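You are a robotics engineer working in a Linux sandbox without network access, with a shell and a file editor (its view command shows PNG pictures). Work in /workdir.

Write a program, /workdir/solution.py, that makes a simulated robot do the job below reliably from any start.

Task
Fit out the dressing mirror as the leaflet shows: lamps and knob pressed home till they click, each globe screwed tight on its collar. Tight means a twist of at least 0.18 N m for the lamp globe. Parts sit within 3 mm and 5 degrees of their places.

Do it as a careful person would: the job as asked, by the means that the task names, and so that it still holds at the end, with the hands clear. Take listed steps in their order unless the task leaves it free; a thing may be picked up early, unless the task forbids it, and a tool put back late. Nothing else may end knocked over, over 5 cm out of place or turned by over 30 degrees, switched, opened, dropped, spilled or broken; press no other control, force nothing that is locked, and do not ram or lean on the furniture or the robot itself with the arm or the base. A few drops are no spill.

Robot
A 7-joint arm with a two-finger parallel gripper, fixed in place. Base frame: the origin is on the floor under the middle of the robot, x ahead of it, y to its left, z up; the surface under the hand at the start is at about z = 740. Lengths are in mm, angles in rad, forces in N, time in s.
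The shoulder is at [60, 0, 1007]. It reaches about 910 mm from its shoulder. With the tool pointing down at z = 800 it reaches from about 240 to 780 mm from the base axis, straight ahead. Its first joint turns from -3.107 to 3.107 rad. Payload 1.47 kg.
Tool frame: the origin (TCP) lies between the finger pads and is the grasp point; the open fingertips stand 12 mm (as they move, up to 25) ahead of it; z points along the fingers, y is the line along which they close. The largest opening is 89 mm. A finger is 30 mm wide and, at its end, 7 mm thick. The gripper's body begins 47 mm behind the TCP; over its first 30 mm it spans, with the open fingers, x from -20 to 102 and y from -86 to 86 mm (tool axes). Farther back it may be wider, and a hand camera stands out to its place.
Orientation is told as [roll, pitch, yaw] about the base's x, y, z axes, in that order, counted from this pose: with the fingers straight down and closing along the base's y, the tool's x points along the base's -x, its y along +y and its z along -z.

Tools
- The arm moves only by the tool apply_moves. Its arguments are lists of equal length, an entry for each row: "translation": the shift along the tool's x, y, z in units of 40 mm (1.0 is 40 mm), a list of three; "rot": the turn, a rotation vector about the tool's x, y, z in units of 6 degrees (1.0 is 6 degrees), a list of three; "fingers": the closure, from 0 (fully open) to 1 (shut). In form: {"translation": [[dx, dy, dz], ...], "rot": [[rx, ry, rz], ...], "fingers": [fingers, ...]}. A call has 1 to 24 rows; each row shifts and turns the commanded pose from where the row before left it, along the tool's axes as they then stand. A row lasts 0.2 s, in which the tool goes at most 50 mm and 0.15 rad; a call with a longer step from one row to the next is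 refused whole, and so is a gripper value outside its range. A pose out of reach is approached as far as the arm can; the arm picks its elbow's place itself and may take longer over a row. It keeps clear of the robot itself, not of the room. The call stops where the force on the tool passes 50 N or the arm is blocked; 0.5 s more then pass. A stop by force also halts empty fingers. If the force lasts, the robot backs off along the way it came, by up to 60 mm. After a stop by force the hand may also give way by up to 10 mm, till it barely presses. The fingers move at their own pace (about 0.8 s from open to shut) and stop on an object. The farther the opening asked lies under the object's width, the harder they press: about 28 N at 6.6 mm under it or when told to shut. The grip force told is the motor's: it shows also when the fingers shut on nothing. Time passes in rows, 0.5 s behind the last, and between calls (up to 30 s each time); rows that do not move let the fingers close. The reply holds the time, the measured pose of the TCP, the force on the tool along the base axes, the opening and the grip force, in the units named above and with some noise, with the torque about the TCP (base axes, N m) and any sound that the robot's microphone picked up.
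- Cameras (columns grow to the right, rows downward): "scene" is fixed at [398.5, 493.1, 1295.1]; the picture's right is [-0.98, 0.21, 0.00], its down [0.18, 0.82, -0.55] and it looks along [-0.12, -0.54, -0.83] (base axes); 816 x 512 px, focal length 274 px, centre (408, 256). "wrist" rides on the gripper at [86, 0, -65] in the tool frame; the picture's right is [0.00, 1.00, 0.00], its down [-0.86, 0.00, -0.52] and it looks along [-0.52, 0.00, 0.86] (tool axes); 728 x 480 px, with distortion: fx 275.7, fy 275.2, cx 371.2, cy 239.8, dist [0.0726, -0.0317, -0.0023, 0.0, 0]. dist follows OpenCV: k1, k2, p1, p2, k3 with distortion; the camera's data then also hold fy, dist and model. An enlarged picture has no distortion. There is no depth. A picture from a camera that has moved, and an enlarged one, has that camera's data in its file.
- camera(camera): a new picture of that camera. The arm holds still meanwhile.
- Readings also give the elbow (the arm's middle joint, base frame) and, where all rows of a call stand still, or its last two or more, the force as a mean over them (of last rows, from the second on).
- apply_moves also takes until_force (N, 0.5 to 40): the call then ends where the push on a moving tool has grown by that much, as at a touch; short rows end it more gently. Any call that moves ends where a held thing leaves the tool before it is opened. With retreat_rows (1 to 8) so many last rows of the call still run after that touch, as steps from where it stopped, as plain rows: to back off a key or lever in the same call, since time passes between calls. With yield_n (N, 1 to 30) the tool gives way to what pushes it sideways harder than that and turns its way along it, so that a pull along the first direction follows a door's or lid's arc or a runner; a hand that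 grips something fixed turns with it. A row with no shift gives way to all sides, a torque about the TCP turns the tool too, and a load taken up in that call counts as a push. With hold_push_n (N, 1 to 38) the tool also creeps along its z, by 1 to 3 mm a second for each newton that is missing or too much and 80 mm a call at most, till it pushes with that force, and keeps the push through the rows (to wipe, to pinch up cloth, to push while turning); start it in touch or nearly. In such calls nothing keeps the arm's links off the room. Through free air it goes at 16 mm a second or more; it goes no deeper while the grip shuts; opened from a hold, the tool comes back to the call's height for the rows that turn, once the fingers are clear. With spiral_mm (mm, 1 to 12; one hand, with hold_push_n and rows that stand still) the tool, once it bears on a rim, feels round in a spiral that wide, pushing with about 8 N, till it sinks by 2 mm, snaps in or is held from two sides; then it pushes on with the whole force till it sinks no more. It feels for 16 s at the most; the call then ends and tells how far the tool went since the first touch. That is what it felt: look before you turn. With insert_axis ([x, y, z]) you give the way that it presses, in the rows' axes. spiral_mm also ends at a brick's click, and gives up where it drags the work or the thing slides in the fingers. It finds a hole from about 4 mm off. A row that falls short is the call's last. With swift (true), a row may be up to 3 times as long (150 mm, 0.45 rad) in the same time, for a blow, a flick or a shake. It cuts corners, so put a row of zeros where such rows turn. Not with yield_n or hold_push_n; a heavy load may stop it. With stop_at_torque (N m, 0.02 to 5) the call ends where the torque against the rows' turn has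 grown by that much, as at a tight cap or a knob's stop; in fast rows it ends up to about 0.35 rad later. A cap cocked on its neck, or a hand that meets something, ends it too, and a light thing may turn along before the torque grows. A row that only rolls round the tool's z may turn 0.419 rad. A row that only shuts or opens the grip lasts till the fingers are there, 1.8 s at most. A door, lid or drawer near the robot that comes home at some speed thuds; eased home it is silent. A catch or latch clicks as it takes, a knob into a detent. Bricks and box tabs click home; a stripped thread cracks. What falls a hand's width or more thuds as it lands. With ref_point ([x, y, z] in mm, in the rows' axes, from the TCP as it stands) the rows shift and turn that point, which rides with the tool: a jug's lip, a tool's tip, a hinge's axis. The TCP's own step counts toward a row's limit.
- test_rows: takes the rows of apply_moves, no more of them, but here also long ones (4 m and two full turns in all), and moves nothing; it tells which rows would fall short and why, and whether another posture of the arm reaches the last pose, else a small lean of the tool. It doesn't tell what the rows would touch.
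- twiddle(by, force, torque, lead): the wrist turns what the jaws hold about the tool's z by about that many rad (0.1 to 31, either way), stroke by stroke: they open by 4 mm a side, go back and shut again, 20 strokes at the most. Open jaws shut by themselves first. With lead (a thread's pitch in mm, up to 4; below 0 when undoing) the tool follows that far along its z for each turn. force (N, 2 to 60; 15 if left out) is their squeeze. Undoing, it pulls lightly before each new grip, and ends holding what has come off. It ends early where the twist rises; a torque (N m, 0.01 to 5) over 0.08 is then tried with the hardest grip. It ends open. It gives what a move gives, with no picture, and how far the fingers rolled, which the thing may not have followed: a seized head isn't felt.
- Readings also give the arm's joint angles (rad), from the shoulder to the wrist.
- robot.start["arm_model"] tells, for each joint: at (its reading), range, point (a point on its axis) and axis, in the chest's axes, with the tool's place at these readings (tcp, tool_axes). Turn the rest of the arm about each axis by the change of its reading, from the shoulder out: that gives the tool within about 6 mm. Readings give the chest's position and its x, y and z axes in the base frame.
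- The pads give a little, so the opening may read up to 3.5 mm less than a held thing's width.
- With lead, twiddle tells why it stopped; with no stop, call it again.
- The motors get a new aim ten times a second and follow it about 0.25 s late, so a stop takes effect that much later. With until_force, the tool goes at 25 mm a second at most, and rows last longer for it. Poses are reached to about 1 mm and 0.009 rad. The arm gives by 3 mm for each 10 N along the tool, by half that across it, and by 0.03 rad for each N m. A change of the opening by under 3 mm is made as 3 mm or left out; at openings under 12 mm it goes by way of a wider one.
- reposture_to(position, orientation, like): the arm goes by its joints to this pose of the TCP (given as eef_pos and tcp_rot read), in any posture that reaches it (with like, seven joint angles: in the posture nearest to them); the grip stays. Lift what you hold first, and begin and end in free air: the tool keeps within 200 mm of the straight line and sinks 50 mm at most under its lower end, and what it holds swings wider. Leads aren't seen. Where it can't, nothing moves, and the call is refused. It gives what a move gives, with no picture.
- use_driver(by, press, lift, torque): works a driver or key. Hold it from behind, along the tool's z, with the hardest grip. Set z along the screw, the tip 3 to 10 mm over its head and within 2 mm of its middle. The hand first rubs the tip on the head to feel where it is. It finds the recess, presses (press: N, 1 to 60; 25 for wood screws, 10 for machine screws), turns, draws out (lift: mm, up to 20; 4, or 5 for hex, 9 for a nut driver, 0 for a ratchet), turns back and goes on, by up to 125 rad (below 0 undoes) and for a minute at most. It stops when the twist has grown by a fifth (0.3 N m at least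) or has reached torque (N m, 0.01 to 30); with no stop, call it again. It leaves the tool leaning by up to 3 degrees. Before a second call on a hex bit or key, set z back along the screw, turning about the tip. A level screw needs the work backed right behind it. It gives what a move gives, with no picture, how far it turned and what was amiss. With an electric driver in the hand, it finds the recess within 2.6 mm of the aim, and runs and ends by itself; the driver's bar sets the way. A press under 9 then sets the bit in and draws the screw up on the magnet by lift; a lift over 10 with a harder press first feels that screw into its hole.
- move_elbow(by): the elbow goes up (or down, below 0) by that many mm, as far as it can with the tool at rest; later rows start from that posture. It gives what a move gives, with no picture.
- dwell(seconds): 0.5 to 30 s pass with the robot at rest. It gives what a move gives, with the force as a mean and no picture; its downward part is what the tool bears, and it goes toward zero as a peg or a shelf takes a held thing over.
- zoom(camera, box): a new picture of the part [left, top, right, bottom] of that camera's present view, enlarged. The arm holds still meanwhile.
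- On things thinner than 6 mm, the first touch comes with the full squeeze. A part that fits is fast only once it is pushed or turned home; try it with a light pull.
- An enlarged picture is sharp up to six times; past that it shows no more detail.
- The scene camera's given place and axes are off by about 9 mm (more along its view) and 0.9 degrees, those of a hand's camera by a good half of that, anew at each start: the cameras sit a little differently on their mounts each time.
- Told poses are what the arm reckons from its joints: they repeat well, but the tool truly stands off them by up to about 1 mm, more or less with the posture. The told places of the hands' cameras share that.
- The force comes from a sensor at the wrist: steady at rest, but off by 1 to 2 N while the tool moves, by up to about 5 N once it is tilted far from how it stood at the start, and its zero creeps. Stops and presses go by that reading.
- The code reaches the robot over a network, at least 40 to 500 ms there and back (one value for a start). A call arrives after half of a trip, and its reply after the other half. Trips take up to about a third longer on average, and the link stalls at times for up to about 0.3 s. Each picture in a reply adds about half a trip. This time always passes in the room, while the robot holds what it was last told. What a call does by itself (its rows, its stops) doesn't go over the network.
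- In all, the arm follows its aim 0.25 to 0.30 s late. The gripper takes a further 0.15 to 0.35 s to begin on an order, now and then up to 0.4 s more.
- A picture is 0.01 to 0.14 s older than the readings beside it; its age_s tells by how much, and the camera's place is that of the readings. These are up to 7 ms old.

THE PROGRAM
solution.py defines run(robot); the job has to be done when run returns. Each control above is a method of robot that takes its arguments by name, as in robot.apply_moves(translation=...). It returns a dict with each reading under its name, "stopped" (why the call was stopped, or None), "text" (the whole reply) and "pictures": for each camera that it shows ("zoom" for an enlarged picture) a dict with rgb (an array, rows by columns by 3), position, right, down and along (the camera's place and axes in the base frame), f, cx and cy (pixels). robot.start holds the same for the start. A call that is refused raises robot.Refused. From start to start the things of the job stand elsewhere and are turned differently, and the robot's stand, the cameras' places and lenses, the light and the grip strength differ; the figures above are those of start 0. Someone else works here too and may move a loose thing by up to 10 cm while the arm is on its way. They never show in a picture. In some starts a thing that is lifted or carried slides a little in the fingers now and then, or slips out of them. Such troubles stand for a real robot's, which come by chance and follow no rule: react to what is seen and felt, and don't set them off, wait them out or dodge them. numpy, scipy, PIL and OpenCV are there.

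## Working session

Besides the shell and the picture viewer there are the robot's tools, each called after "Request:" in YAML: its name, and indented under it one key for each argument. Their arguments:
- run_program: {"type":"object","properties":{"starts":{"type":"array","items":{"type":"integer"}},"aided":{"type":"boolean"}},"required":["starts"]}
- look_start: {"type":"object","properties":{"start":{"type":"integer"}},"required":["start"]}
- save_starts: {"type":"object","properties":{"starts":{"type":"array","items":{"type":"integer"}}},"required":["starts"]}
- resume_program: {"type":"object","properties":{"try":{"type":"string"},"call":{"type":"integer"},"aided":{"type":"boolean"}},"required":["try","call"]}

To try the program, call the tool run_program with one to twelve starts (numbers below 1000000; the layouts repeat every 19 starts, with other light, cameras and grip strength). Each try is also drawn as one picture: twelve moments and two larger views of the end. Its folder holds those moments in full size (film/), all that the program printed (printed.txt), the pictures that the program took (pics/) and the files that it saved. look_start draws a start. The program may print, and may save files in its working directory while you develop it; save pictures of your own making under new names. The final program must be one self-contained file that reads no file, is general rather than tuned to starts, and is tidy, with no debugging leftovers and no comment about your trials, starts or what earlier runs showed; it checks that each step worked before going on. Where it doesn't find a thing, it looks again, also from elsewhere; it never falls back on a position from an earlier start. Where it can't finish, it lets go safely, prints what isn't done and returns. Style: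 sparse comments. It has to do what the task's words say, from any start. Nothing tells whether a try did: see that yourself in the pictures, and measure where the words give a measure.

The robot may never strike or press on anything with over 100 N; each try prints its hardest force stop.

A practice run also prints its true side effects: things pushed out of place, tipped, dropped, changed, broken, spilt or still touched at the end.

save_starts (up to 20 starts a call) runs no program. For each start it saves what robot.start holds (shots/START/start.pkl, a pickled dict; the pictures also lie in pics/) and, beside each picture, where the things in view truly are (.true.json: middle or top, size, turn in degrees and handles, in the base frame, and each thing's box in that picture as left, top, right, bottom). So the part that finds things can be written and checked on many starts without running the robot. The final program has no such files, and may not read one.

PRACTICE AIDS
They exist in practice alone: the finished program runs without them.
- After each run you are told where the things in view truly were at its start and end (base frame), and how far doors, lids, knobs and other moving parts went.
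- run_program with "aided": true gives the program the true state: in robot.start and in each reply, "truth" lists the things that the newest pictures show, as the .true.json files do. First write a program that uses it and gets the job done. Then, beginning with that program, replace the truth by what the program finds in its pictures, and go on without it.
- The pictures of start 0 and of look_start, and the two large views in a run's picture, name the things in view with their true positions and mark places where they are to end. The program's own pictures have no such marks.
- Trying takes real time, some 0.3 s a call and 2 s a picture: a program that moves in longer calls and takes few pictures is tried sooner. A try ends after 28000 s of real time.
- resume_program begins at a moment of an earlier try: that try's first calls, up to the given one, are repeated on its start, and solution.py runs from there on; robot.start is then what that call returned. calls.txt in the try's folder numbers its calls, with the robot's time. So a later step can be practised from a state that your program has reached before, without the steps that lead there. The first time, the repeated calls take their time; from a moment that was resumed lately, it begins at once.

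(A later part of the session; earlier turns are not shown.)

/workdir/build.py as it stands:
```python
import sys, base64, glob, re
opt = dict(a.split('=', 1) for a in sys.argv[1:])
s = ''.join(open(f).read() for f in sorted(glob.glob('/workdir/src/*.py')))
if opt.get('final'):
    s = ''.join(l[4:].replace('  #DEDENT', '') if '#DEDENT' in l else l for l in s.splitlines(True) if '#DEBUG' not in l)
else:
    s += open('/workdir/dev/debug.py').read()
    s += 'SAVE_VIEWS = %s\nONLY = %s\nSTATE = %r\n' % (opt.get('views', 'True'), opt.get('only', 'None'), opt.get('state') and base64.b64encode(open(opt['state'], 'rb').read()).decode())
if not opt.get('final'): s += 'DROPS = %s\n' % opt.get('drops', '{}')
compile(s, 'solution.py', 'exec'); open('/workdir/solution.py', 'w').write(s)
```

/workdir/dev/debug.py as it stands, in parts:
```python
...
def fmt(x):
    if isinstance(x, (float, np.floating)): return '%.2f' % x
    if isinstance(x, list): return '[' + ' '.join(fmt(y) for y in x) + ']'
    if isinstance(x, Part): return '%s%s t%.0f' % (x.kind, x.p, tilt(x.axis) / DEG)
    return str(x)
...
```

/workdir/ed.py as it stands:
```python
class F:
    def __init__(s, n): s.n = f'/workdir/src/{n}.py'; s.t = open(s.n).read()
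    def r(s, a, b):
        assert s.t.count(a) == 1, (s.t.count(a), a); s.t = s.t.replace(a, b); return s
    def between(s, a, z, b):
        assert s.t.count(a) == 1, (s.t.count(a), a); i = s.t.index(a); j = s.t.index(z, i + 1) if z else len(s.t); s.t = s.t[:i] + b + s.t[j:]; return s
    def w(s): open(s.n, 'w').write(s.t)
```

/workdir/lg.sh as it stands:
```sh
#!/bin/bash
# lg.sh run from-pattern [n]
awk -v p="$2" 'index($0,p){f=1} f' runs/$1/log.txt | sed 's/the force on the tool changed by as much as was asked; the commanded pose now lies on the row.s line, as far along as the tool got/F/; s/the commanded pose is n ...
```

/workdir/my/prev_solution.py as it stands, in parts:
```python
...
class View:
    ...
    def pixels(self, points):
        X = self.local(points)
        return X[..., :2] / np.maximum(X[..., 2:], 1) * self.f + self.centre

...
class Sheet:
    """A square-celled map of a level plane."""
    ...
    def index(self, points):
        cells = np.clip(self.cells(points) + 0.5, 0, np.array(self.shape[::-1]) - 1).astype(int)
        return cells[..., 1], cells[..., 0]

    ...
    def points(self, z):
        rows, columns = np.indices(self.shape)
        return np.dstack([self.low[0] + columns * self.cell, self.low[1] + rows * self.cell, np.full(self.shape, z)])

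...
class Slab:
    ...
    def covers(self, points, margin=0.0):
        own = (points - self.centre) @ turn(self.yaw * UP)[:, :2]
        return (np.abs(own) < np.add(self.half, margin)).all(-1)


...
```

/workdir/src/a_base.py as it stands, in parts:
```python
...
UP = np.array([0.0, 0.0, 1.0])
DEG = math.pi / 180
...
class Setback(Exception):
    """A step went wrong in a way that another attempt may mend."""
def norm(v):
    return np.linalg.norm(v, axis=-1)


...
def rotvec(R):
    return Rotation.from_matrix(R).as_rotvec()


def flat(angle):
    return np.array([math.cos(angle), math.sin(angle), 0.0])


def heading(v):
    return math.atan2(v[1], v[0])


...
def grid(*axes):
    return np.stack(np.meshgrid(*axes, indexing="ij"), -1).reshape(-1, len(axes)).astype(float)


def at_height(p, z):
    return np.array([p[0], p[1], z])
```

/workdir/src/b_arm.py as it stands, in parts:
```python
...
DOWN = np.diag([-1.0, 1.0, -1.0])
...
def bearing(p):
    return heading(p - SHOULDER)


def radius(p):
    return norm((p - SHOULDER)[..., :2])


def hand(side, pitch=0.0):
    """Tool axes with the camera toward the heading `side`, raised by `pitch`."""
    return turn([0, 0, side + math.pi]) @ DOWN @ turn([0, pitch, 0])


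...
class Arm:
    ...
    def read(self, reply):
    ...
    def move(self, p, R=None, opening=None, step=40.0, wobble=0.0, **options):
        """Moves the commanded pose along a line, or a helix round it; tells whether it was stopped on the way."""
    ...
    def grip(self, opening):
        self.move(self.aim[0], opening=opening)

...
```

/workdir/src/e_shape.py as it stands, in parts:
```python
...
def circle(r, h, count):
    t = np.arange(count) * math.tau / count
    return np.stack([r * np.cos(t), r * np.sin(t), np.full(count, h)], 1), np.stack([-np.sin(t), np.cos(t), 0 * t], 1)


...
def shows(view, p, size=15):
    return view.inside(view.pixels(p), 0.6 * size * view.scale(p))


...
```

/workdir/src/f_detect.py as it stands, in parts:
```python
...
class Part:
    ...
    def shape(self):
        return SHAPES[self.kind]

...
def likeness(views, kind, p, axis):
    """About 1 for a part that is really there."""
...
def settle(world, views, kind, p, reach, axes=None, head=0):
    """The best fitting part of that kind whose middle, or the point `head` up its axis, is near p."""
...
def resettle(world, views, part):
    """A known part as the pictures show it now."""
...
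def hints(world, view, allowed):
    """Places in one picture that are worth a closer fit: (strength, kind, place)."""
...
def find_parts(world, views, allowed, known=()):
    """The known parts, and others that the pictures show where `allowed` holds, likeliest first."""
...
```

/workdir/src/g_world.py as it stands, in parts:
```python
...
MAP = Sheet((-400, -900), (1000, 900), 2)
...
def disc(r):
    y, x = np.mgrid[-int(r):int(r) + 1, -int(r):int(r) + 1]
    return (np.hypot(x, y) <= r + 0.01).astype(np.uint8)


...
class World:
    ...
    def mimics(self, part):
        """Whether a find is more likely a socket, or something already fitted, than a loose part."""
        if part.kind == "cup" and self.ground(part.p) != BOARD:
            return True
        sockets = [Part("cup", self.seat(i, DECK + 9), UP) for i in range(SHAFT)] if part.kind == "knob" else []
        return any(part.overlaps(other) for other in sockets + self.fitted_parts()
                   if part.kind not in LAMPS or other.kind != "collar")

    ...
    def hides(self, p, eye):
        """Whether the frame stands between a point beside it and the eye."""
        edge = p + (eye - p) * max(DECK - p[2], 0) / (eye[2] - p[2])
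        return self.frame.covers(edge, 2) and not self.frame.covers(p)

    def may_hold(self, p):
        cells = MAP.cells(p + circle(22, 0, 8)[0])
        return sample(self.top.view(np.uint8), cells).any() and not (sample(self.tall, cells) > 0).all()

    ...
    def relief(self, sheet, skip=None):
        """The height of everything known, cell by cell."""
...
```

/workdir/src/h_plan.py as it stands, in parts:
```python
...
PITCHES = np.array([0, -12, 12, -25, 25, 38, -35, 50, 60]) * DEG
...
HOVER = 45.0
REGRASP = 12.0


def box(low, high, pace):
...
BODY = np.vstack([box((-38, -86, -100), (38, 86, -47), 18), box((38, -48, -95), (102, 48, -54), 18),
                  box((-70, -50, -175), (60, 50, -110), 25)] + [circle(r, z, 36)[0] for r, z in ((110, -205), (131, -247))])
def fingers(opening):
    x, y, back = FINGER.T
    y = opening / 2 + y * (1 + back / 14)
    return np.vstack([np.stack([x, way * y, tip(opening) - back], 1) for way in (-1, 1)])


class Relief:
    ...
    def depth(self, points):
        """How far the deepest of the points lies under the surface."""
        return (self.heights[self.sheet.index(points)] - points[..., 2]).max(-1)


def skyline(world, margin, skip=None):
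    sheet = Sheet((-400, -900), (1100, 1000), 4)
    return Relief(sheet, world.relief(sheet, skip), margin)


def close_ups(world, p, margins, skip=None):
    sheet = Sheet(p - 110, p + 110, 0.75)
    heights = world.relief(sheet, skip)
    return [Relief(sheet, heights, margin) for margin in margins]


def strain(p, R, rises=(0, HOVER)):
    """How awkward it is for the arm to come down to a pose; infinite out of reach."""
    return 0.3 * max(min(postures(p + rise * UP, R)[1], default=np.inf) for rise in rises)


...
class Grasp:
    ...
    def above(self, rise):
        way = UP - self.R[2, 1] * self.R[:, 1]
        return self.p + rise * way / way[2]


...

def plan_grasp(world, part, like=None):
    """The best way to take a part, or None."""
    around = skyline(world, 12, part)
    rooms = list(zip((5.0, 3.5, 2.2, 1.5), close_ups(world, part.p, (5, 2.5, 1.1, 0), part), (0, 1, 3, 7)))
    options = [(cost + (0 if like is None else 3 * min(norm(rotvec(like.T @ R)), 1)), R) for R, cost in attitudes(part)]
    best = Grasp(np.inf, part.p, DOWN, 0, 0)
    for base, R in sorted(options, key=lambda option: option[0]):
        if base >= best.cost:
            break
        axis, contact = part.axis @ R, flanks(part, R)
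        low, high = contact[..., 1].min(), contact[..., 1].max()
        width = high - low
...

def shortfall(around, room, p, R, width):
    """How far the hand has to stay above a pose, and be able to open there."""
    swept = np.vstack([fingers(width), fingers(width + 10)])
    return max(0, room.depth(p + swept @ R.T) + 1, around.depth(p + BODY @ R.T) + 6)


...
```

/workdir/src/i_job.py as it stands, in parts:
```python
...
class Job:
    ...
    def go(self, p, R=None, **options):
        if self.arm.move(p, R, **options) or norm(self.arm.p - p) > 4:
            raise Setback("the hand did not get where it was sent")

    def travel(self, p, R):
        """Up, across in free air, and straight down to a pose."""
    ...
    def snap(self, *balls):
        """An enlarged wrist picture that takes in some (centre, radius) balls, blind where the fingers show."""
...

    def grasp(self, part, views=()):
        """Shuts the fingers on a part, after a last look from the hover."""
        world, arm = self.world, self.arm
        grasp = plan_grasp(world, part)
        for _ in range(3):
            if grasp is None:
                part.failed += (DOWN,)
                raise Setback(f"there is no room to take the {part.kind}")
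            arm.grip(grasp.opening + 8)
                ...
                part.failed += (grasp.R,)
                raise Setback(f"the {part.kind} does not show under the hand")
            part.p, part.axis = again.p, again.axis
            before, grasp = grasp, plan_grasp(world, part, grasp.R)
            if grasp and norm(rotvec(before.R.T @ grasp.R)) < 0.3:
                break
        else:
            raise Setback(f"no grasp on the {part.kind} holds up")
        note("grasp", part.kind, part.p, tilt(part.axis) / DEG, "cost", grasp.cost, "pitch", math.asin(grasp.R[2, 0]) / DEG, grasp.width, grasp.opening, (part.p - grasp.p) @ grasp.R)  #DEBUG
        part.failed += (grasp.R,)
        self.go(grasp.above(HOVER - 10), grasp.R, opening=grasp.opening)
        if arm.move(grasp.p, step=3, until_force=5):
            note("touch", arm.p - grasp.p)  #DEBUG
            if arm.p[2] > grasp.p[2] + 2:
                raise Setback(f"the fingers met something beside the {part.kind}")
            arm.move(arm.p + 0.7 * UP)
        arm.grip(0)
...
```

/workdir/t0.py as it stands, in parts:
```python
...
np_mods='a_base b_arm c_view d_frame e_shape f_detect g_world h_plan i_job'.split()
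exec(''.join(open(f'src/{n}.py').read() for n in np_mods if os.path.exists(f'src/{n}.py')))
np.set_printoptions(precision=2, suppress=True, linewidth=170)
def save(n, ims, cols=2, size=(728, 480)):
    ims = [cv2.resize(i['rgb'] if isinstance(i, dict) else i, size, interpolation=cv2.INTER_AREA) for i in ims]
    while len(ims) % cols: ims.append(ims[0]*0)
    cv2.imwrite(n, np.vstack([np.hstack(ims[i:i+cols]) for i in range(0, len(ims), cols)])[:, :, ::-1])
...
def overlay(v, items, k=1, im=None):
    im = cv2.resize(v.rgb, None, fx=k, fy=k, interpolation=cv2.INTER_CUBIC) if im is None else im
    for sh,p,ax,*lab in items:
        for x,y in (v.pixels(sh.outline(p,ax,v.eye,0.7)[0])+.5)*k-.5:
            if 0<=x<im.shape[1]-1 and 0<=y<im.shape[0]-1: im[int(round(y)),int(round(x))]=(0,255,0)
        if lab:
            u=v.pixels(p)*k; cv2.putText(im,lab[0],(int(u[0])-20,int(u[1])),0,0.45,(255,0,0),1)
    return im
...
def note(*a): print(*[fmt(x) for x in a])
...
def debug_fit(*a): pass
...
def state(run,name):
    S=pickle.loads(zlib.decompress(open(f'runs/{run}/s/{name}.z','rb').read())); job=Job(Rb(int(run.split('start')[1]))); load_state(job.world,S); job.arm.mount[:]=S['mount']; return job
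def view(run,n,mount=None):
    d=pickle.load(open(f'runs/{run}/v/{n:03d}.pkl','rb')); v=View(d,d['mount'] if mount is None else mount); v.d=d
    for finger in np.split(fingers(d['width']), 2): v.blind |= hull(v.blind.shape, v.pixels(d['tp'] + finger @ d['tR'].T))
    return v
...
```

View /workdir/my/o.png

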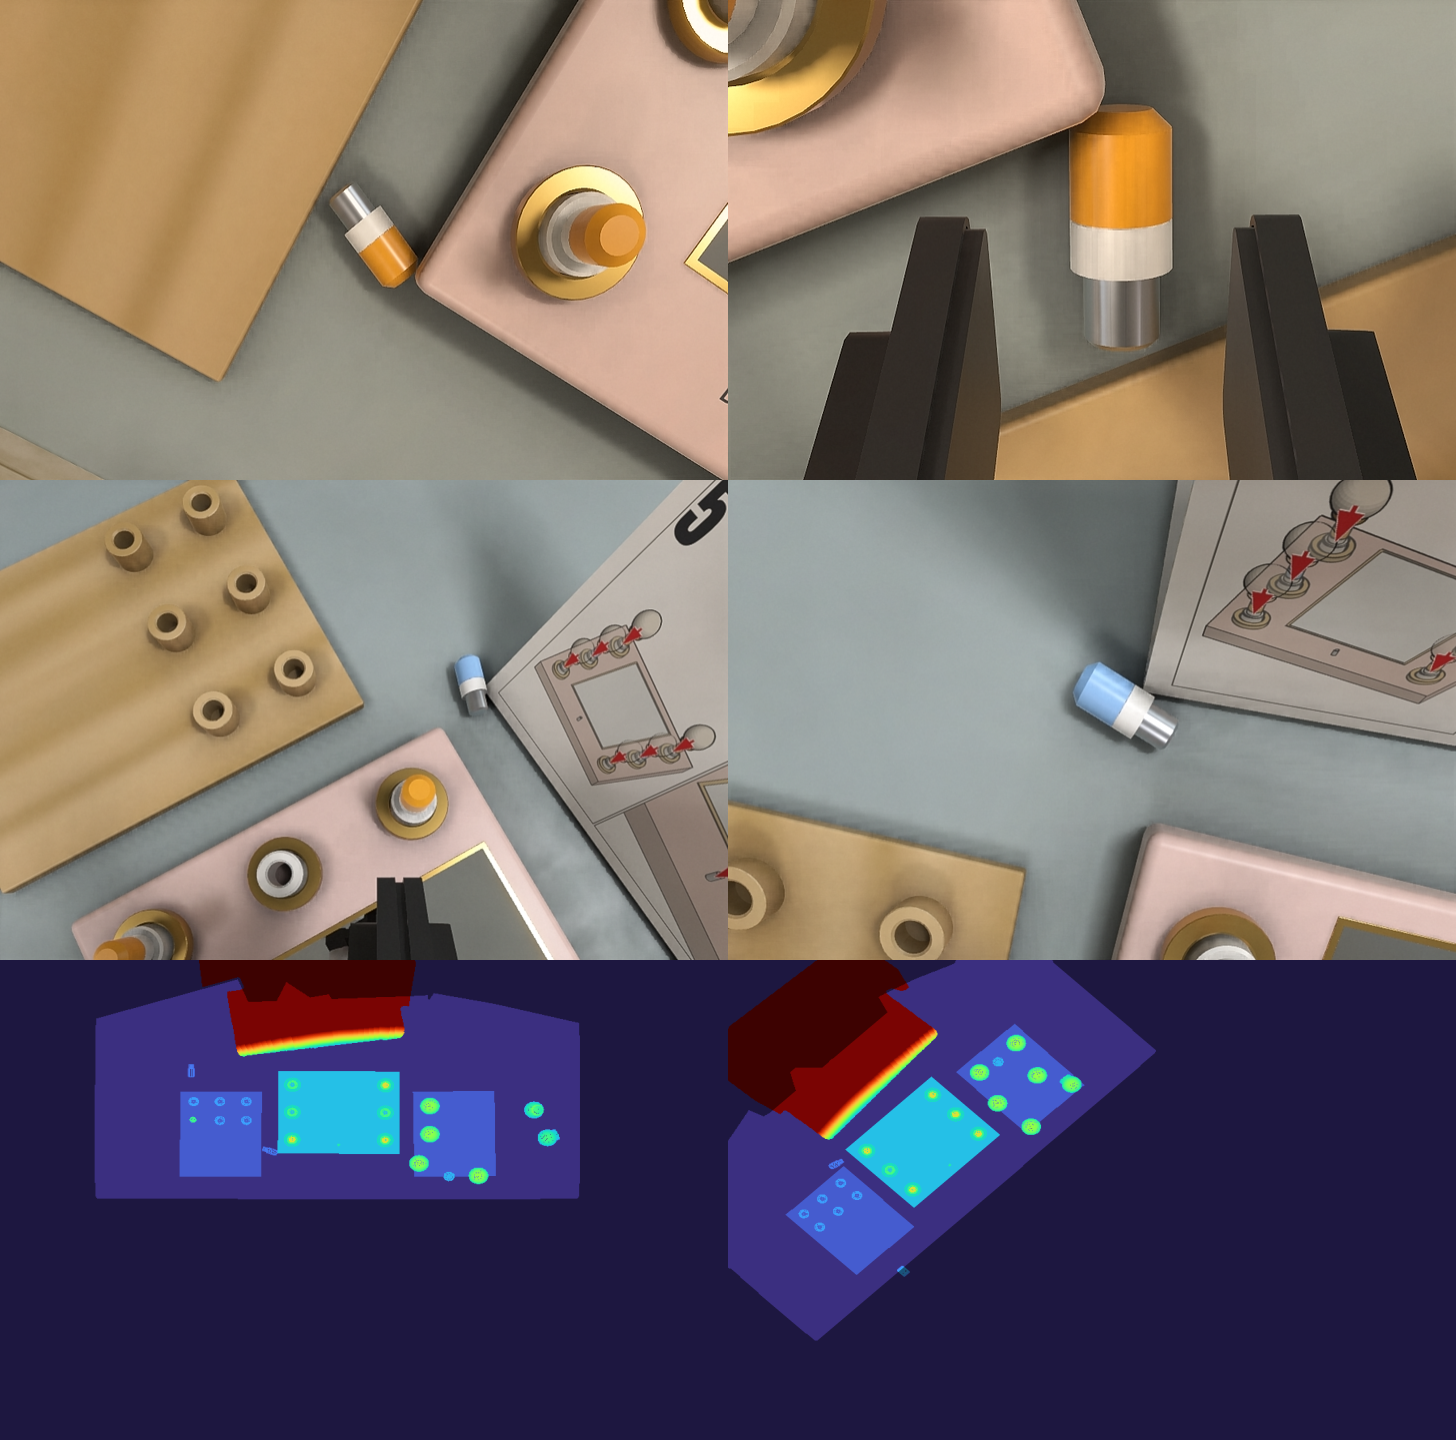

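```bash
cd /workdir; cat > p5.py <<'E'
from ed import F
F('h_plan').r('''def shortfall(around, room, p, R, width):''','''def plan_push(world, part):
    """Where and how far the shut fingers push a hemmed-in part into the open: (place, axes, shift), or None."""
    around, (room, bare) = skyline(world, 12, part), close_ups(world, part.p, (1.5, 0), part)
    skin, pushes = part.shape.skin(part.p, part.axis, 17), []
    for toward, length in grid(np.arange(24) * 15 * DEG, [22, 45]):
        way, options = flat(toward), []
        track = np.linspace(0, length, 8)[:, None, None] * way
        if bare.depth(skin + track[3:]).max() > 3 or not world.top[MAP.index(part.p + (length + 60) * way)]:
            continue
        for side, pitch, offset in grid(np.arange(4) * 90 * DEG, [0, -20 * DEG, 25 * DEG], [0, -5, 5, -10, 10]):
            R = hand(toward + side, pitch)
            tips = fingers(0) @ R.T
            end = tips[tips[:, 2] < tips[:, 2].min() + 0.6 * np.ptp(skin[:, 2])]
            p = part.p - at_height(end.mean(0), 0) + offset * np.cross(UP, way)
            p = p - (((p + end) @ way).max() - (skin @ way).min() + 4) * way
            p[2] += max(room.depth(p + tips + track).max() + 2, around.depth(p + BODY @ R.T + track).max() + 6)
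            height = p[2] + tips[:, 2].min() - part.p[2]
            if height < 3:
                options.append((max(height, -3) + abs(offset) / 3 + 3 * abs(pitch), p, R))
        for cost, p, R in sorted(options, key=lambda option: option[0])[:6]:
            cost += strain(p, R) + strain(p + length * way, R, (0,))
            if cost < np.inf:
                grasp = plan_grasp(world, Part(part.kind, part.p + (length - 5) * way, part.axis), skip=part)
                pushes.append((cost + (grasp.cost if grasp else 60), p, R, length * way))
                break
    return min(pushes, key=lambda push: push[0])[1:] if pushes else None


def shortfall(around, room, p, R, width):''').r('''def plan_grasp(world, part, like=None):
    """The best way to take a part, or None."""
    around = skyline(world, 12, part)
    rooms = list(zip((5.0, 3.5, 2.2, 1.5), close_ups(world, part.p, (5, 2.5, 1.1, 0), part), (0, 1, 3, 7)))''','''def plan_grasp(world, part, like=None, skip=None):
    """The best way to take a part, or None."""
    around = skyline(world, 12, skip or part)
    rooms = list(zip((5.0, 3.5, 2.2, 1.5), close_ups(world, part.p, (5, 2.5, 1.1, 0), skip or part), (0, 1, 3, 7)))''').w()
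F('i_job').between('''    def grasp(self, part, views=()):''','''        note("grasp"''','''    def nudge(self, part):
        """Pushes a hemmed-in part into the open."""
        arm, push = self.arm, plan_push(self.world, part)
        part.failed += (DOWN,)
        if push and "globe" not in (part.kind * self.world.frame.covers(part.p),):
            p, R, shift = push
            arm.grip(0)
            self.travel(p + HOVER * UP, R)
            self.strayed = part.p + shift
            if not arm.move(p, step=3, until_force=5):
                arm.move(p + shift, step=2, until_force=6)
            note("NUDGE", part, shift, arm.p - p, bool(arm.stopped))  #DEBUG
            self.go(arm.aim[0] + HOVER * UP)

    def line_up(self, part, views):
        """Hovers over a part, looks at it once more and gives the way to take it, or None."""
        world, arm = self.world, self.arm
        grasp = plan_grasp(world, part)
        for looks in range(4):
            if grasp is None:
                break
            arm.grip(grasp.opening + 8)
            self.travel(grasp.above(HOVER), grasp.R)
            if looks == 3:
                break
            views = [*views[:1], self.snap((part.p, 36))]
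            again = resettle(world, views, part)
            debug_fit(self, views[-1], again, "hover")  #DEBUG
            if again is None or likeness(views[-1:], part.kind, again.p, again.axis) < 0.4:
                part.failed += (grasp.R,)
                raise Setback(f"the {part.kind} does not show under the hand")
            part.p, part.axis = again.p, again.axis
            before, grasp = grasp, plan_grasp(world, part, grasp.R)
            if grasp and norm(rotvec(before.R.T @ grasp.R)) < 0.3:
                break
        return grasp

    def grasp(self, part, views=()):
        """Shuts the fingers on a part."""
        world, arm = self.world, self.arm
        grasp = self.line_up(part, views)
        if grasp is None:
            self.nudge(part)
            raise Setback(f"there is no room to take the {part.kind}")
''').r('''if push and "globe" not in (part.kind * self.world.frame.covers(part.p),):''','if push:').w()
E
python3 p5.py
cat > t65.py <<'E'
exec(open('t0.py').read())
ims=[]
for run,st,n,kind,p in (('046_start62','warm3',96,'warm',(442,231,748)),('046_start67','daylight5',96,'daylight',(460,646,748))):
    j=state(run,st); W=j.world; V=[view(run,n)]
    x=settle(W,V,kind,np.array(p,float),9); W.parts=[y for y in W.parts if y.kind!=kind or norm(y.p-x.p)>90]+[x]
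    t=time.time(); g=plan_grasp(W,x); push=plan_push(W,x); print(fmt(x),x.score,g and g.cost,time.time()-t)
    if push:
        p,R,s=push; print(p,s,heading(R[:,0])/DEG,math.asin(R[2,0])/DEG,(p+fingers(0)@R.T)[:,2].min())
        im=overlay(V[0],[(x.shape,x.p,x.axis),(x.shape,x.p+s,x.axis)])
        for q,c in ((p,(255,0,0)),(p+s,(0,0,255))):
            F_=q+fingers(0)@R.T
            for u in V[0].pixels(F_[F_[:,2]<770]): cv2.circle(im,tuple(int(a) for a in u),1,c,-1)
        ims.append(im)
if ims: save('my/o.png',ims,2)
E
python3 t65.py; ./lg.sh 046_start71 '===== warm 2' 60 200 | grep -v -E 'push| at ' | sed -n 10,24p
```

```text
warm[442.   231.3  748.04] t90 1.3442677616777 28.07831704088383 5.073711395263672
[475.06 240.16 774.22] [-43.47 -11.65   0.  ] -165.00000000000003 0.0 750.0
daylight[460.21 646.43 748.33] t89 1.0815971533661382 None 1.0767700672149658
 802 #77 hover warm[358.4 697.9 748.3] t91 1.26 1.24 (([0.4, 0.9, 0.3]), 90)
 802 #77 grasp warm [358.4 697.9 748.3] 90.88 cost 15.01 pitch -12.23 38.32 48.32 [ 5.9  0.  19.4]
 810 #77 shut 37.70 [0.00 0.50 -0.50]
 811 #77 REFUSED 2.80 [ 1.2  1.2  0.   0.7 -0.2  1.1 -2.4] [ 1.5  0.5 -0.1  1.8  0.1  0.8  2.5] [[ 1.4  0.9 -0.   1.2 -0.   0.9  0. ] [ 1.5  0.5 -0.1  1.8  0.1  0.8  2.5]]
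 826 #78 held [-0.2 -1.4  0.6] 78.57 77.42 -55.41 [1.25 1.25 1.25 1.26]
 826 #78 held [0. 0. 0.] 77.42 77.42 -55.41 [1.00 1.25 1.26 1.26]
 833 #78 lay False [-0.5 -0.  -0.8] warm[109.5 581.9 755.8] t88 -5.00
 845 #80 hover warm[109.9 578.8 756. ] t90 1.60 1.73 (([-0.1,  0.8, -0. ]), 90)
 845 #80 grasp warm [109.9 578.8 756. ] 90.07 cost 4.23 pitch -25.00 15.99 25.99 [-2.3 -0.  25.9]
 852 #80 shut 0.00 [0.30 0.50 -0.20]
 854 #80 TROUBLE the fingers missed the warm
 857 #81 REFUSED 2.80 [ 1.3  0.1  0.2  2.2 -0.   0.6  0. ] [ 1.9  0.7 -0.1  1.5 -0.6  1.2  2.2] [[ 1.9  0.7 -0.1  1.5 -0.6  1.2  2.2]]
 860 #81 REFUSED 1.20 [ 1.6  0.4  0.1  1.9 -0.3  0.9  1.1] [ 1.9  0.7 -0.1  1.5 -0.6  1.2  2.2] [[ 1.9  0.7 -0.1  1.5 -0.6  1.2  2.2]]
 862 #81 REFUSED 1.20 [ 1.6  0.   0.1  2.  -0.2  1.1  1. ] [ 2.2  0.7 -0.4  1.5 -0.4  1.2  2.1] [[ 2.2  0.7 -0.4  1.5 -0.4  1.2  2.1]]
 866 #82 gone warm [109.9 578.8 756. ] 0.01
```

View /workdir/my/o.png

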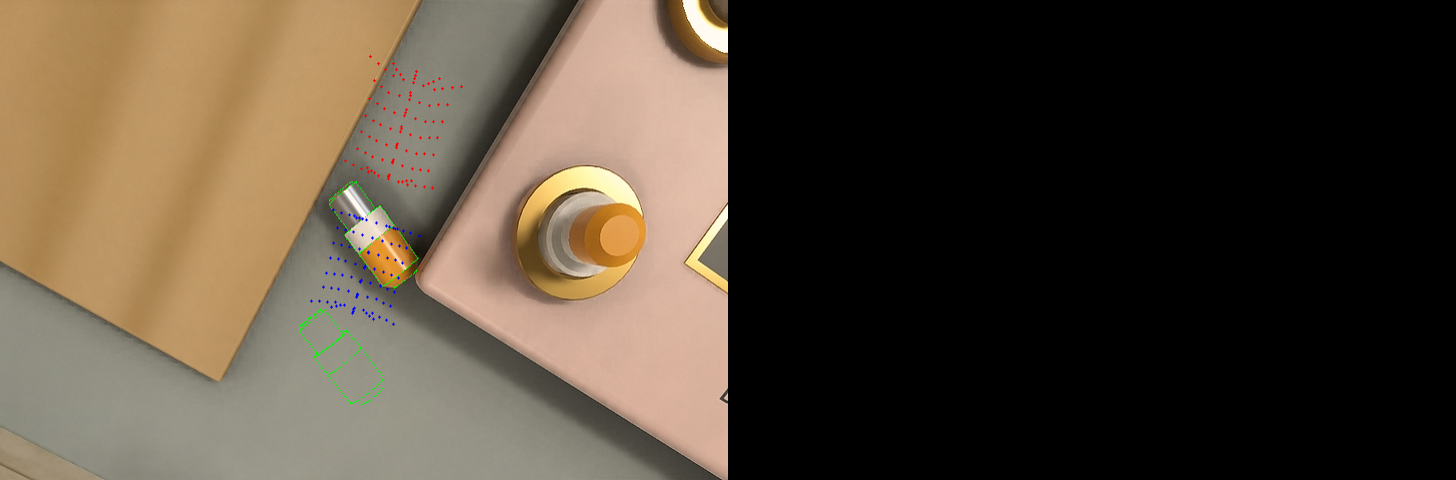

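```bash
cd /workdir; cat > t66.py <<'E'
exec(open('t0.py').read())
j=state('046_start67','daylight5'); world=W=j.world; V=[view('046_start67',96)]
part=x=settle(W,V,'daylight',np.array((460,646,748.)),9); W.parts=[y for y in W.parts if y.kind!='daylight' or norm(y.p-x.p)>90]+[x]
around, (room, bare) = skyline(world, 12, part), close_ups(world, part.p, (1.5, 0), part)
skin=part.shape.skin(part.p, part.axis, 17); print(bare.depth(skin), radius(x.p), bearing(x.p)/DEG)
for toward in range(0,360,30):
    way=flat(toward*DEG); track=np.linspace(0,45,8)[:,None,None]*way
    print(toward, [round(float(bare.depth(skin+t))) for t in track], W.top[MAP.index(part.p+105*way)])
sh=Sheet(x.p-110,x.p+110,0.75); h=W.relief(sh,part); im=V[0].rgb.copy()
for z,c in ((750,(255,0,0)),(800,(0,255,0)),(900,(0,0,255))):
    m=(h>z).astype(np.uint8); e=(m-cv2.erode(m,disc(1)))>0
    for u in V[0].pixels(sh.points(740 if z==750 else z)[e]): cv2.circle(im,(int(u[0]),int(u[1])),0,c,-1)
save('my/o.png',[im],1)
E
python3 t66.py
```

```text
-0.28764549445679677 760.2923878177273 58.23789310902657
0 [0, 0, 48, 63, 77, 86, 96, 103] True
30 [0, 0, 53, 70, 85, 97, 114, 131] True
60 [0, 0, 42, 57, 70, 84, 95, 108] True
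90 [0, 0, 0, 0, 0, 0, 0, 0] True
120 [0, 0, 0, 0, 0, 0, 0, 0] True
150 [0, 0, 0, 0, 0, 0, 0, 0] True
180 [0, 0, 0, 0, 0, 0, 0, 0] True
210 [0, 0, 0, 0, 0, 0, 0, 0] True
240 [0, 0, 0, 0, 0, 25, 26, 27] True
270 [0, 0, 0, 0, 0, 0, 24, 27] True
300 [0, 0, 0, 0, 0, 0, 0, 0] True
330 [0, 0, 30, 46, 49, 52, 54, 56] True
```

View /workdir/my/o.png

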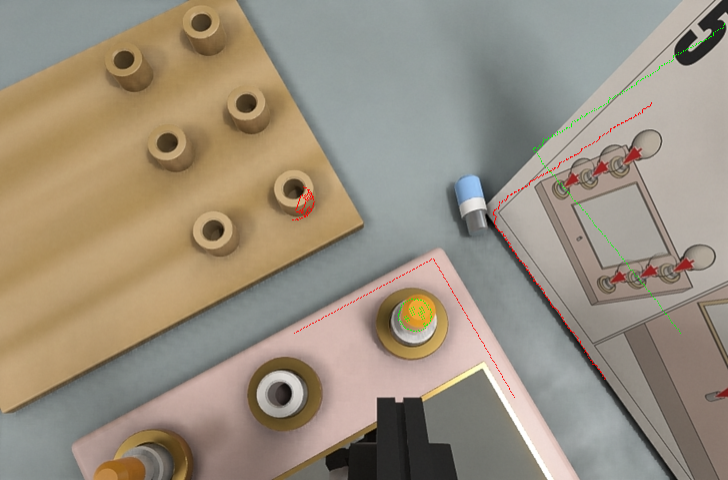

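```bash
cd /workdir; python3 - <<'E'
from ed import F
F('h_plan').r('grid(np.arange(4) * 90 * DEG, [0, -20 * DEG, 25 * DEG], [0, -5, 5, -10, 10])','grid(np.arange(8) * 45 * DEG, np.array([0, -20, 25, -35, 45]) * DEG, [0, -8, 8])').r('key=lambda option: option[0])[:6]:\n            cost += strain','key=lambda option: option[0])[:30]:\n            cost += strain').r('options.append((max(height, -3) + abs(offset) / 3 + 3 * abs(pitch), p, R))','options.append((max(height, -3) + abs(offset) / 3 + 3 * abs(pitch) + 3 * abs(math.sin(2 * side)), p, R))').w()
E
python3 t65.py
```

```text
warm[442.   231.3  748.04] t90 1.3442677616777 28.07831704088383 5.17618989944458
[475.06 240.16 774.22] [-43.47 -11.65   0.  ] -165.00000000000003 0.0 750.0
daylight[460.21 646.43 748.33] t89 1.0815971533661382 None 2.865654230117798
[430.34 669.79 769.73] [ 15.56 -15.56   0.  ] -2.105012789560463e-14 44.99999999999999 742.0
```

View /workdir/my/o.png

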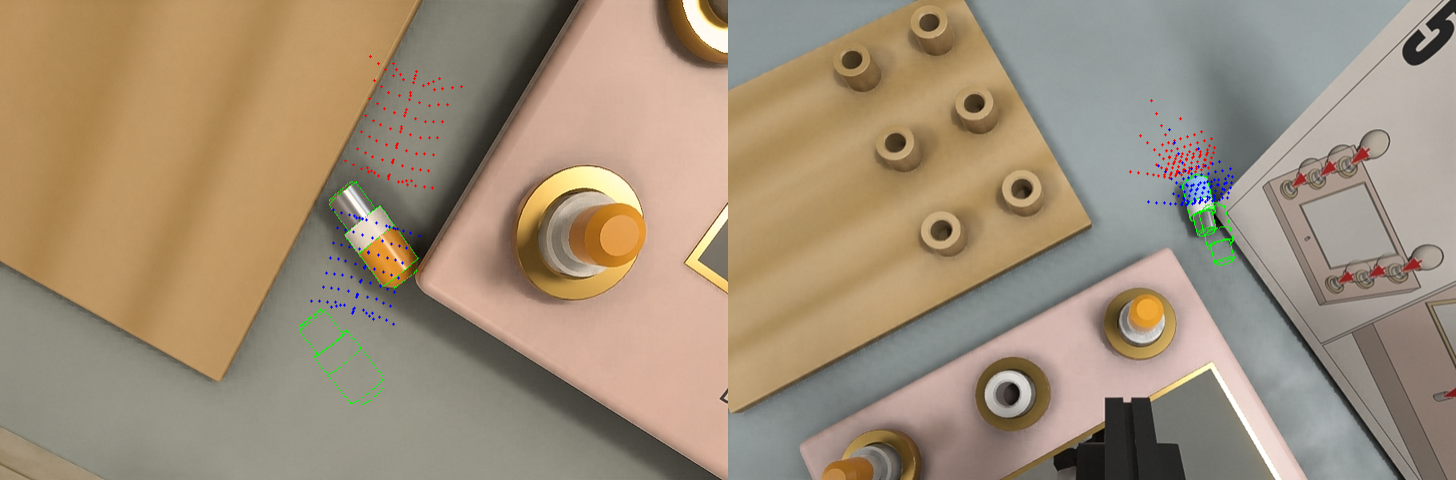

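```bash
cd /workdir; cat > t67.py <<'E'
exec(open('t0.py').read().replace("exec(''.join(open(f'src/{n}.py').read()","exec(''.join(open(f'src/{n}.py').read().replace('                pushes.append(','                print(round(toward/DEG),length,round(cost,1),grasp and round(grasp.cost,1)); pushes.append(')"))
j=state('046_start67','daylight5'); world=W=j.world; V=[view('046_start67',96)]
part=x=settle(W,V,'daylight',np.array((460,646,748.)),9); W.parts=[y for y in W.parts if y.kind!='daylight' or norm(y.p-x.p)>90]+[x]
plan_push(W,x)
for toward in range(90,330,30):
    print(toward,[(lambda g: g and round(g.cost))(plan_grasp(W,Part(x.kind,x.p+d*flat(toward*DEG),x.axis),skip=x)) for d in (4,8,15,25,40)])
E
python3 t67.py
```

```text
270 22.0 2.5 None
315 22.0 2.5 None
90 [None, None, 32, None, 29]
120 [None, 20, 19, 17, 15]
150 [None, 20, 19, 17, 15]
180 [None, None, 21, 19, 16]
210 [None, None, 34, None, 27]
240 [None, None, None, None, None]
270 [None, None, None, None, None]
300 [None, None, None, None, None]
```

```bash
cd /workdir; cp src/h_plan.py old/h_plan_push.py; cat > p6.py <<'E'
from ed import F
F('h_plan').between('''def plan_push(world, part):''','''def shortfall(''','''def plan_drag(world, part):
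    """How the shut fingertips bear on a hemmed-in part and drag it into the open: (place, axes, shift), or None."""
    around, (room, bare) = skyline(world, 12, part), close_ups(world, part.p, (1.5, 0), part)
    skin, drags = part.shape.skin(part.p, part.axis), []
    crest = skin[skin[:, 2] > skin[:, 2].max() - 0.3].mean(0)
    for way in map(flat, np.arange(12) * 30 * DEG):
        track = np.linspace(0, DRAG, 6)[:, None, None] * way
        if bare.depth(skin[::17] + track[2:]).max() > 3 or not world.top[MAP.index(part.p + 90 * way)]:
            continue
        grasp = plan_grasp(world, Part(part.kind, part.p + 0.6 * DRAG * way, part.axis), skip=part)
        for side, pitch in grid(np.arange(12) * 30 * DEG, PITCHES):
            R = hand(side, pitch)
            tips = fingers(0) @ R.T
            sole = tips[tips[:, 2] < tips[:, 2].min() + 0.5]
            span = np.ptp(sole @ way)
            p = crest - sole.mean(0) - 0.3 * span * way
            if room.depth(p + tips + track).max() < -3 and around.depth(p + BODY @ R.T + track).max() < -8:
                cost = strain(p, R) + 3 * abs(pitch) - span / 5 + (grasp.cost if grasp else 60)
                drags.append((cost, p, R, DRAG * way))
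    cost, *drag = min(drags, key=lambda drag: drag[0], default=[np.inf])
    return drag if cost < np.inf else None


''').r('REGRASP = 12.0\n','REGRASP = 12.0\nDRAG = 26.0\n').w()
F('i_job').between('''    def nudge(self, part):''','''    def line_up(''','''    def drag(self, part):
        """Drags a hemmed-in part into the open with a light touch from above."""
        arm, drag = self.arm, plan_drag(self.world, part)
        part.failed += (DOWN,)
        if drag:
            p, R, shift = drag
            arm.grip(0)
            self.travel(p + HOVER * UP, R)
            self.strayed = part.p + shift / 2
            if not arm.move(p + 3 * UP, step=3, until_force=5):
                arm.move(p - 4 * UP, step=0.5, until_force=3)
                note("DRAG", part, shift, math.asin(R[2, 0]) / DEG, arm.p - p, arm.force, bool(arm.stopped))  #DEBUG
                arm.move(arm.aim[0] - UP)
                note("   ", arm.p - p, arm.force)  #DEBUG
                arm.move(arm.aim[0] + shift, step=2, until_force=8)
                note("   ", arm.p - p, arm.force, bool(arm.stopped))  #DEBUG
            self.go(arm.aim[0] + HOVER * UP)

''').r('self.nudge(part)','self.drag(part)').w()
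E
python3 p6.py; sed -i 's/plan_push/plan_drag/' t65.py; python3 t65.py; awk '$2>=903 && $2<=908' runs/046_start62/calls.txt | cut -c1-100 | head; head -3 runs/046_start62/calls.txt | cut -c1-150; grep -n -E ' (96[0-9]|99[0-9])(\.[0-9]+)? s' runs/046_start67/calls.txt | cut -c1-100 | head
```

```text
warm[442.   231.3  748.04] t90 1.3442677616777 28.07831704088383 2.6913442611694336
[449.   226.29 780.23] [-26.   0.   0.] 180.0 0.0 756.0145874865673
daylight[460.21 646.43 748.33] t89 1.0815971533661382 None 4.443624258041382
[445.62 648.69 781.44] [-13.    22.52   0.  ] -7.016709298534876e-15 59.99999999999999 756.344468849075
429 904.0 s apply_moves
430 905.1 s apply_moves
431 908.0 s reposture_to
1 0.1 s camera
2 4.5 s reposture_to
3 4.6 s zoom
456:456 962.7 s reposture_to
457:457 962.8 s zoom
458:458 965.6 s reposture_to
459:459 965.7 s zoom
460:460 998.5 s reposture_to
461:461 998.6 s zoom
```

View /workdir/my/o.png

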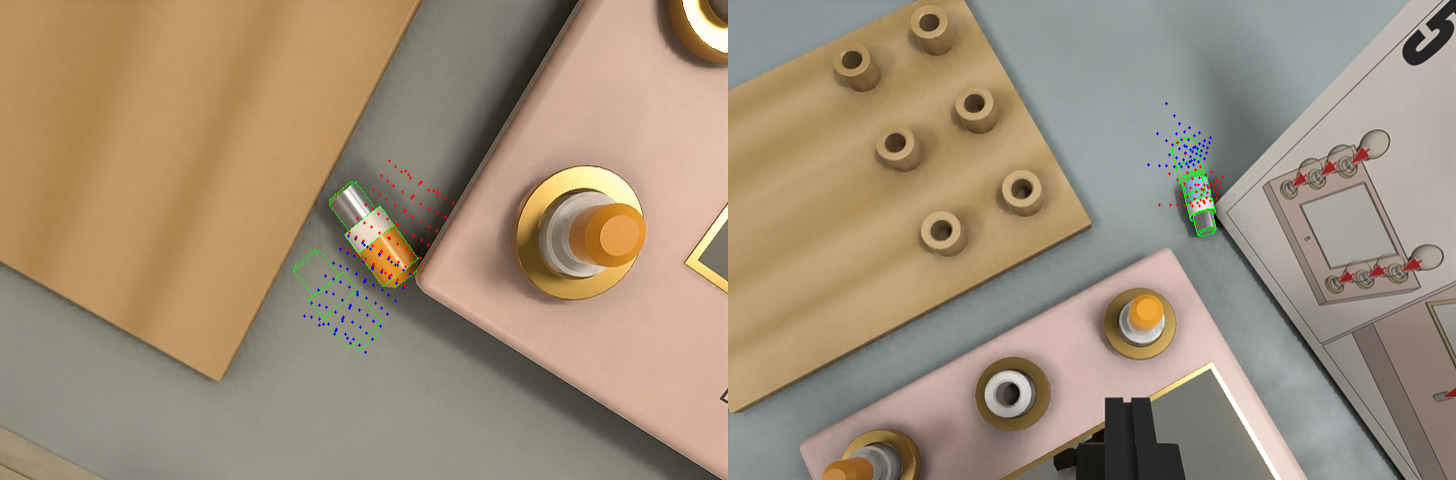

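```bash
cd /workdir; python3 build.py state=runs/046_start62/s/warm3.z "only=[('warm',3)]"
```

```text
(no output)
```

Request:
resume_program:
  try: "046_start62"
  call: 430
  aided: true

```text
start 62: the program ran to its end; ended at 1124 s after 99 calls; force stops 0; side effects: none; picture: runs/047_start62/film.png
truly, at the start (base frame, mm): mirror frame middle [553.0, 62.0, 763.0], turned -90.0 degrees; lamp collar middle [478.0, 450.0, 752.0], turned -137.0 degrees; lamp collar middle [531.0, 256.0, 752.0], turned -53.0 degrees; lamp collar middle [465.0, 287.0, 752.0], turned -90.0 degrees; lamp collar middle [389.0, 441.0, 752.0], turned 158.0 degrees; lamp collar middle [397.0, 355.0, 752.0], turned -90.0 degrees; lamp collar middle [350.0, 296.0, 749.0], turned -157.0 degrees; warm lamp capsule middle [612.0, 447.0, 756.0], turned 174.0 degrees; lamp globe middle [405.0, -136.0, 773.0], turned 110.0 degrees; daylight lamp capsule middle [675.0, 426.0, 748.0], turned 1.0 degrees; lamp globe middle [369.0, -283.0, 773.0], turned -106.0 degrees; warm lamp capsule middle [680.0, 257.0, 748.0], turned -36.0 degrees; lamp globe middle [490.0, -163.0, 773.0], turned -90.0 degrees; warm lamp capsule middle [349.0, 393.0, 751.0], turned 132.0 degrees; lamp globe middle [481.0, -454.0, 763.0], turned 12.0 degrees; daylight lamp capsule middle [530.0, 420.0, 768.0], turned -90.0 degrees
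truly, at the end (base frame, mm): mirror frame middle [553.0, 62.0, 763.0], turned -90.0 degrees; lamp collar middle [634.0, 177.0, 772.0], turned -72.0 degrees; lamp collar middle [553.0, -52.0, 772.0], turned 142.0 degrees; lamp collar middle [554.0, 177.0, 772.0], turned -25.0 degrees; lamp collar middle [474.0, 177.0, 772.0], turned -51.0 degrees; lamp collar middle [633.0, -53.0, 772.0], turned 85.0 degrees; lamp collar middle [472.0, -52.0, 772.0], turned 168.0 degrees; warm lamp capsule middle [474.0, 178.0, 793.0], turned 116.0 degrees; lamp globe middle [405.0, -136.0, 773.0], turned 110.0 degrees; daylight lamp capsule middle [675.0, 426.0, 748.0], turned 1.0 degrees; lamp globe middle [369.0, -283.0, 773.0], turned -106.0 degrees; warm lamp capsule middle [633.0, -53.0, 793.0], turned -167.0 degrees; lamp globe middle [490.0, -163.0, 773.0], turned -90.0 degrees; warm lamp capsule middle [473.0, -52.0, 793.0], turned 91.0 degrees; lamp globe middle [481.0, -454.0, 763.0], turned 12.0 degrees; daylight lamp capsule middle [530.0, 420.0, 768.0], turned -90.0 degrees
Trying again: there is no room to take the warm
Not done: daylight on socket 5, daylight on socket 6, globe on socket 1, globe on socket 2, globe on socket 3, globe on socket 4, globe on socket 5, globe on socket 6, knob on the shaft
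```

```bash
cd /workdir; cat runs/047_start62/log.txt | grep -v push | cut -c1-200; python3 build.py state=runs/046_start67/s/daylight5.z "only=[('daylight',5)]"
```

```text
 905 #0 ===== warm 3 real 1010
 922 #1 DRAG warm[442.  231.4 748.2] t89 [-26.   0.   0.] -12.00 [0.1 0.5 0.3] [-0.1  0.3  0.1] True
 923 #1     [0.3 0.5 0.1] [-0.2  0.   2.3]
 926 #1     [-26.5   0.7  -0.7] [0.  0.8 3.1] False
 928 #1 TROUBLE there is no room to take the warm
 928 #1   at [417.  234.5 826.3] 0.00 None 
 944 #4 frame [554.2  61.1 768. ] -0.45 [ 1.1  0.8 -7.2 -1.1  0.   1.4 -0.6] 7 [0.3 0.4 0.4]
 952 #6 gone warm [442.  231.4 748.2] 0.20
 989 #8 frame [554.1  61.3 768. ] -0.38 [ 1.1  0.8 -7.2 -1.1  0.   1.4 -0.6] 10 [0.1 0.2 0.3]
1012 #18 stock + warm(424,235,747 t90 1.26) globe(364,-280,763 t80 0.97) knob(297,292,753 t86 0.71) - globe[ 369.6 -284.2  773.7] t2
1055 #20 hover warm[424.2 235.6 747.3] t90 1.44 1.43
1055 #20 grasp warm [424.2 235.6 747.3] 90.35 cost 21.02 pitch 12.00 15.99 18.99 [-4.1 -0.  21.3]
1062 #20 shut 15.60 [0.30 0.00 -0.30]
1068 #21 held [0.3 0.9 0.7] 102.39 102.86 -0.11 [1.45 1.45 1.45 1.45]
1073 #21 lay False [-0.1 -0.1 -0.4] warm[443.9 335.9 756.4] t92 11.00
1085 #23 hover warm[444.3 330.6 755.8] t90 1.54 1.69
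1085 #23 grasp warm [444.3 330.6 755.8] 89.90 cost 4.90 pitch -24.90 15.99 25.99 [-2.2  0.  26. ]
1091 #23 shut 15.60 [0.00 0.00 -0.40]
1096 #24 held [-1.3 -0.4  1.6] 64.98 65.27 0.24 [1.13 1.37 1.63 1.63]
1096 #24 seat [-0.  -0.2  0. ] 0.64
1102 #24 insert warm 3 room 8.02 depth 8.13 off [ 0.2 -0.3] [-0.50 -0.20 -0.70] False 
1105 #25 inspect warm 1.68 2 (np.float64(0.0), np.float64(0.0))
1120 #25 press 18 snap None
1123 #25 ===== daylight 4 real 1529
1123 #25 ===== daylight 5 real 1529
1123 #25 ===== globe 0 real 1529
1123 #25 ===== globe 1 real 1529
1123 #25 ===== globe 2 real 1529
1123 #25 ===== globe 3 real 1529
1123 #25 ===== globe 4 real 1529
1123 #25 ===== globe 5 real 1529
1123 #25 ===== knob 6 real 1529
1123 #25 end real 1529
```

Request:
resume_program:
  try: "046_start67"
  call: 460
  aided: true

```text
start 67: the program ran to its end; ended at 1169 s after 79 calls; force stops 0; side effects: none; picture: runs/048_start67/film.png
truly, at the start (base frame, mm): mirror frame middle [467.0, 417.0, 763.0], turned -45.0 degrees; lamp collar middle [154.0, 632.0, 752.0], turned 79.0 degrees; lamp collar middle [219.0, 580.0, 752.0], turned -45.0 degrees; lamp collar middle [275.0, 513.0, 752.0], turned -141.0 degrees; lamp collar middle [123.0, 580.0, 752.0], turned -45.0 degrees; lamp collar middle [172.0, 487.0, 752.0], turned 53.0 degrees; lamp collar middle [361.0, 578.0, 752.0], turned -166.0 degrees; warm lamp capsule middle [299.0, 789.0, 748.0], turned 38.0 degrees; lamp globe middle [512.0, 149.0, 773.0], turned -5.0 degrees; daylight lamp capsule middle [406.0, 629.0, 748.0], turned -59.0 degrees; lamp globe middle [634.0, 48.0, 773.0], turned 7.0 degrees; warm lamp capsule middle [382.0, 663.0, 748.0], turned 153.0 degrees; lamp globe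 middle [580.0, 232.0, 773.0], turned -28.0 degrees; warm lamp capsule middle [211.0, 696.0, 756.0], turned -117.0 degrees; lamp globe middle [661.0, 133.0, 773.0], turned -149.0 degrees; daylight lamp capsule middle [39.0, 596.0, 748.0], turned -14.0 degrees
truly, at the end (base frame, mm): mirror frame middle [467.0, 417.0, 763.0], turned -45.0 degrees; lamp collar middle [329.0, 442.0, 772.0], turned 93.0 degrees; lamp collar middle [548.0, 335.0, 772.0], turned -19.0 degrees; lamp collar middle [442.0, 555.0, 772.0], turned -26.0 degrees; lamp collar middle [605.0, 393.0, 772.0], turned 144.0 degrees; lamp collar middle [492.0, 279.0, 772.0], turned 18.0 degrees; lamp collar middle [385.0, 499.0, 772.0], turned 102.0 degrees; warm lamp capsule middle [605.0, 392.0, 793.0], turned -140.0 degrees; lamp globe middle [512.0, 149.0, 773.0], turned -5.0 degrees; daylight lamp capsule middle [385.0, 499.0, 793.0], turned 71.0 degrees; lamp globe middle [634.0, 48.0, 773.0], turned 7.0 degrees; warm lamp capsule middle [442.0, 555.0, 793.0], turned 137.0 degrees; lamp globe middle [580.0, 232.0, 773.0], turned -28.0 degrees; warm lamp capsule middle [491.0, 279.0, 793.0], turned 139.0 degrees; lamp globe middle [661.0, 133.0, 773.0], turned -149.0 degrees; daylight lamp capsule middle [548.0, 336.0, 793.0], turned -34.0 degrees
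Trying again: there is no room to take the daylight
Not done: globe on socket 1, globe on socket 2, globe on socket 3, globe on socket 4, globe on socket 5, globe on socket 6, knob on the shaft
```

```bash
cd /workdir; grep -v -E 'push|=====' runs/048_start67/log.txt | cut -c1-170 | head -16; cat > t68.py <<'E'
exec(open('t0.py').read())
j=state('046_start62','warm3'); W=j.world; V=[view('047_start62',n) for n in (5,6)]; p=np.array([424,235,748.])
W.parts=[x for x in W.parts if x.kind!='warm']
for v in V: print([(round(float(s),2),k,np.round(q-p)) for s,k,q in hints(W,v,lambda p:True) if norm(q-p)<25 and k=='warm'], shows(v,p,30), W.hides(p,v.eye))
x=settle(W,V,'warm',p,9); print(fmt(x),x.score,W.mimics(x),W.may_hold(p))
print([fmt(x) for x in find_parts(W,V,lambda q: norm(q-p)<60,[])])
save('my/o.png',[v.rgb for v in V],2)
E
python3 t68.py
```

```text
1000 #1 gone daylight [404.1 631.2 748.1] 0.04
1000 #1 stock + daylight(459,645,748 t89 1.33) -
1022 #1 DRAG daylight[459.3 645.5 748.1] t89 [-13.   22.5   0. ] 60.00 [ 0.2  0.4 -0.3] [-0.2  0.3  0.9] True
1023 #1     [ 0.4  0.5 -0.3] [-0.1 -0.1  2. ]
1026 #1     [-13.2  22.1  -1. ] [-0.2  0.2 -0.2] False
1028 #1 TROUBLE there is no room to take the daylight
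1028 #1   at [431.  670.9 824.9] 0.00 None 
1049 #4 frame [467.6 418.2 768. ] 45.05 [-5.6  1.3 -1.8 -1.8 -1.1 -0.5 -0.8] 7 [0.4 1.1 2.1]
1056 #6 gone daylight [459.3 645.5 748.1] 0.06
1056 #6 stock + daylight(438,642,748 t89 1.00) -
1100 #8 hover daylight[439.1 643.3 747.7] t90 1.16 1.39 (array([ 1.1,  0.3, -0.3]), 90)
1100 #8 grasp daylight [439.1 643.3 747.7] 90.37 cost 23.22 pitch -25.17 37.36 41.76 [10.2 -0.  19.7]
1106 #8 shut 37.20 [-0.30 0.00 0.00]
1113 #9 held [-0.3  0.8 -0.9] 65.18 64.43 50.15 [1.50 1.50 1.50 1.50]
1118 #9 lay False [ 0.2  0.4 -0.5] daylight[220.2 548.4 756. ] t88 -21.50
1126 #11 hover daylight[221.2 548.5 756. ] t90 1.64 1.84 (array([ 0.2,  0.5, -0. ]), 90)
[] True False
[] True False
warm[424.63 235.41 747.86] t90 1.1670938944435474 False True
[]
```

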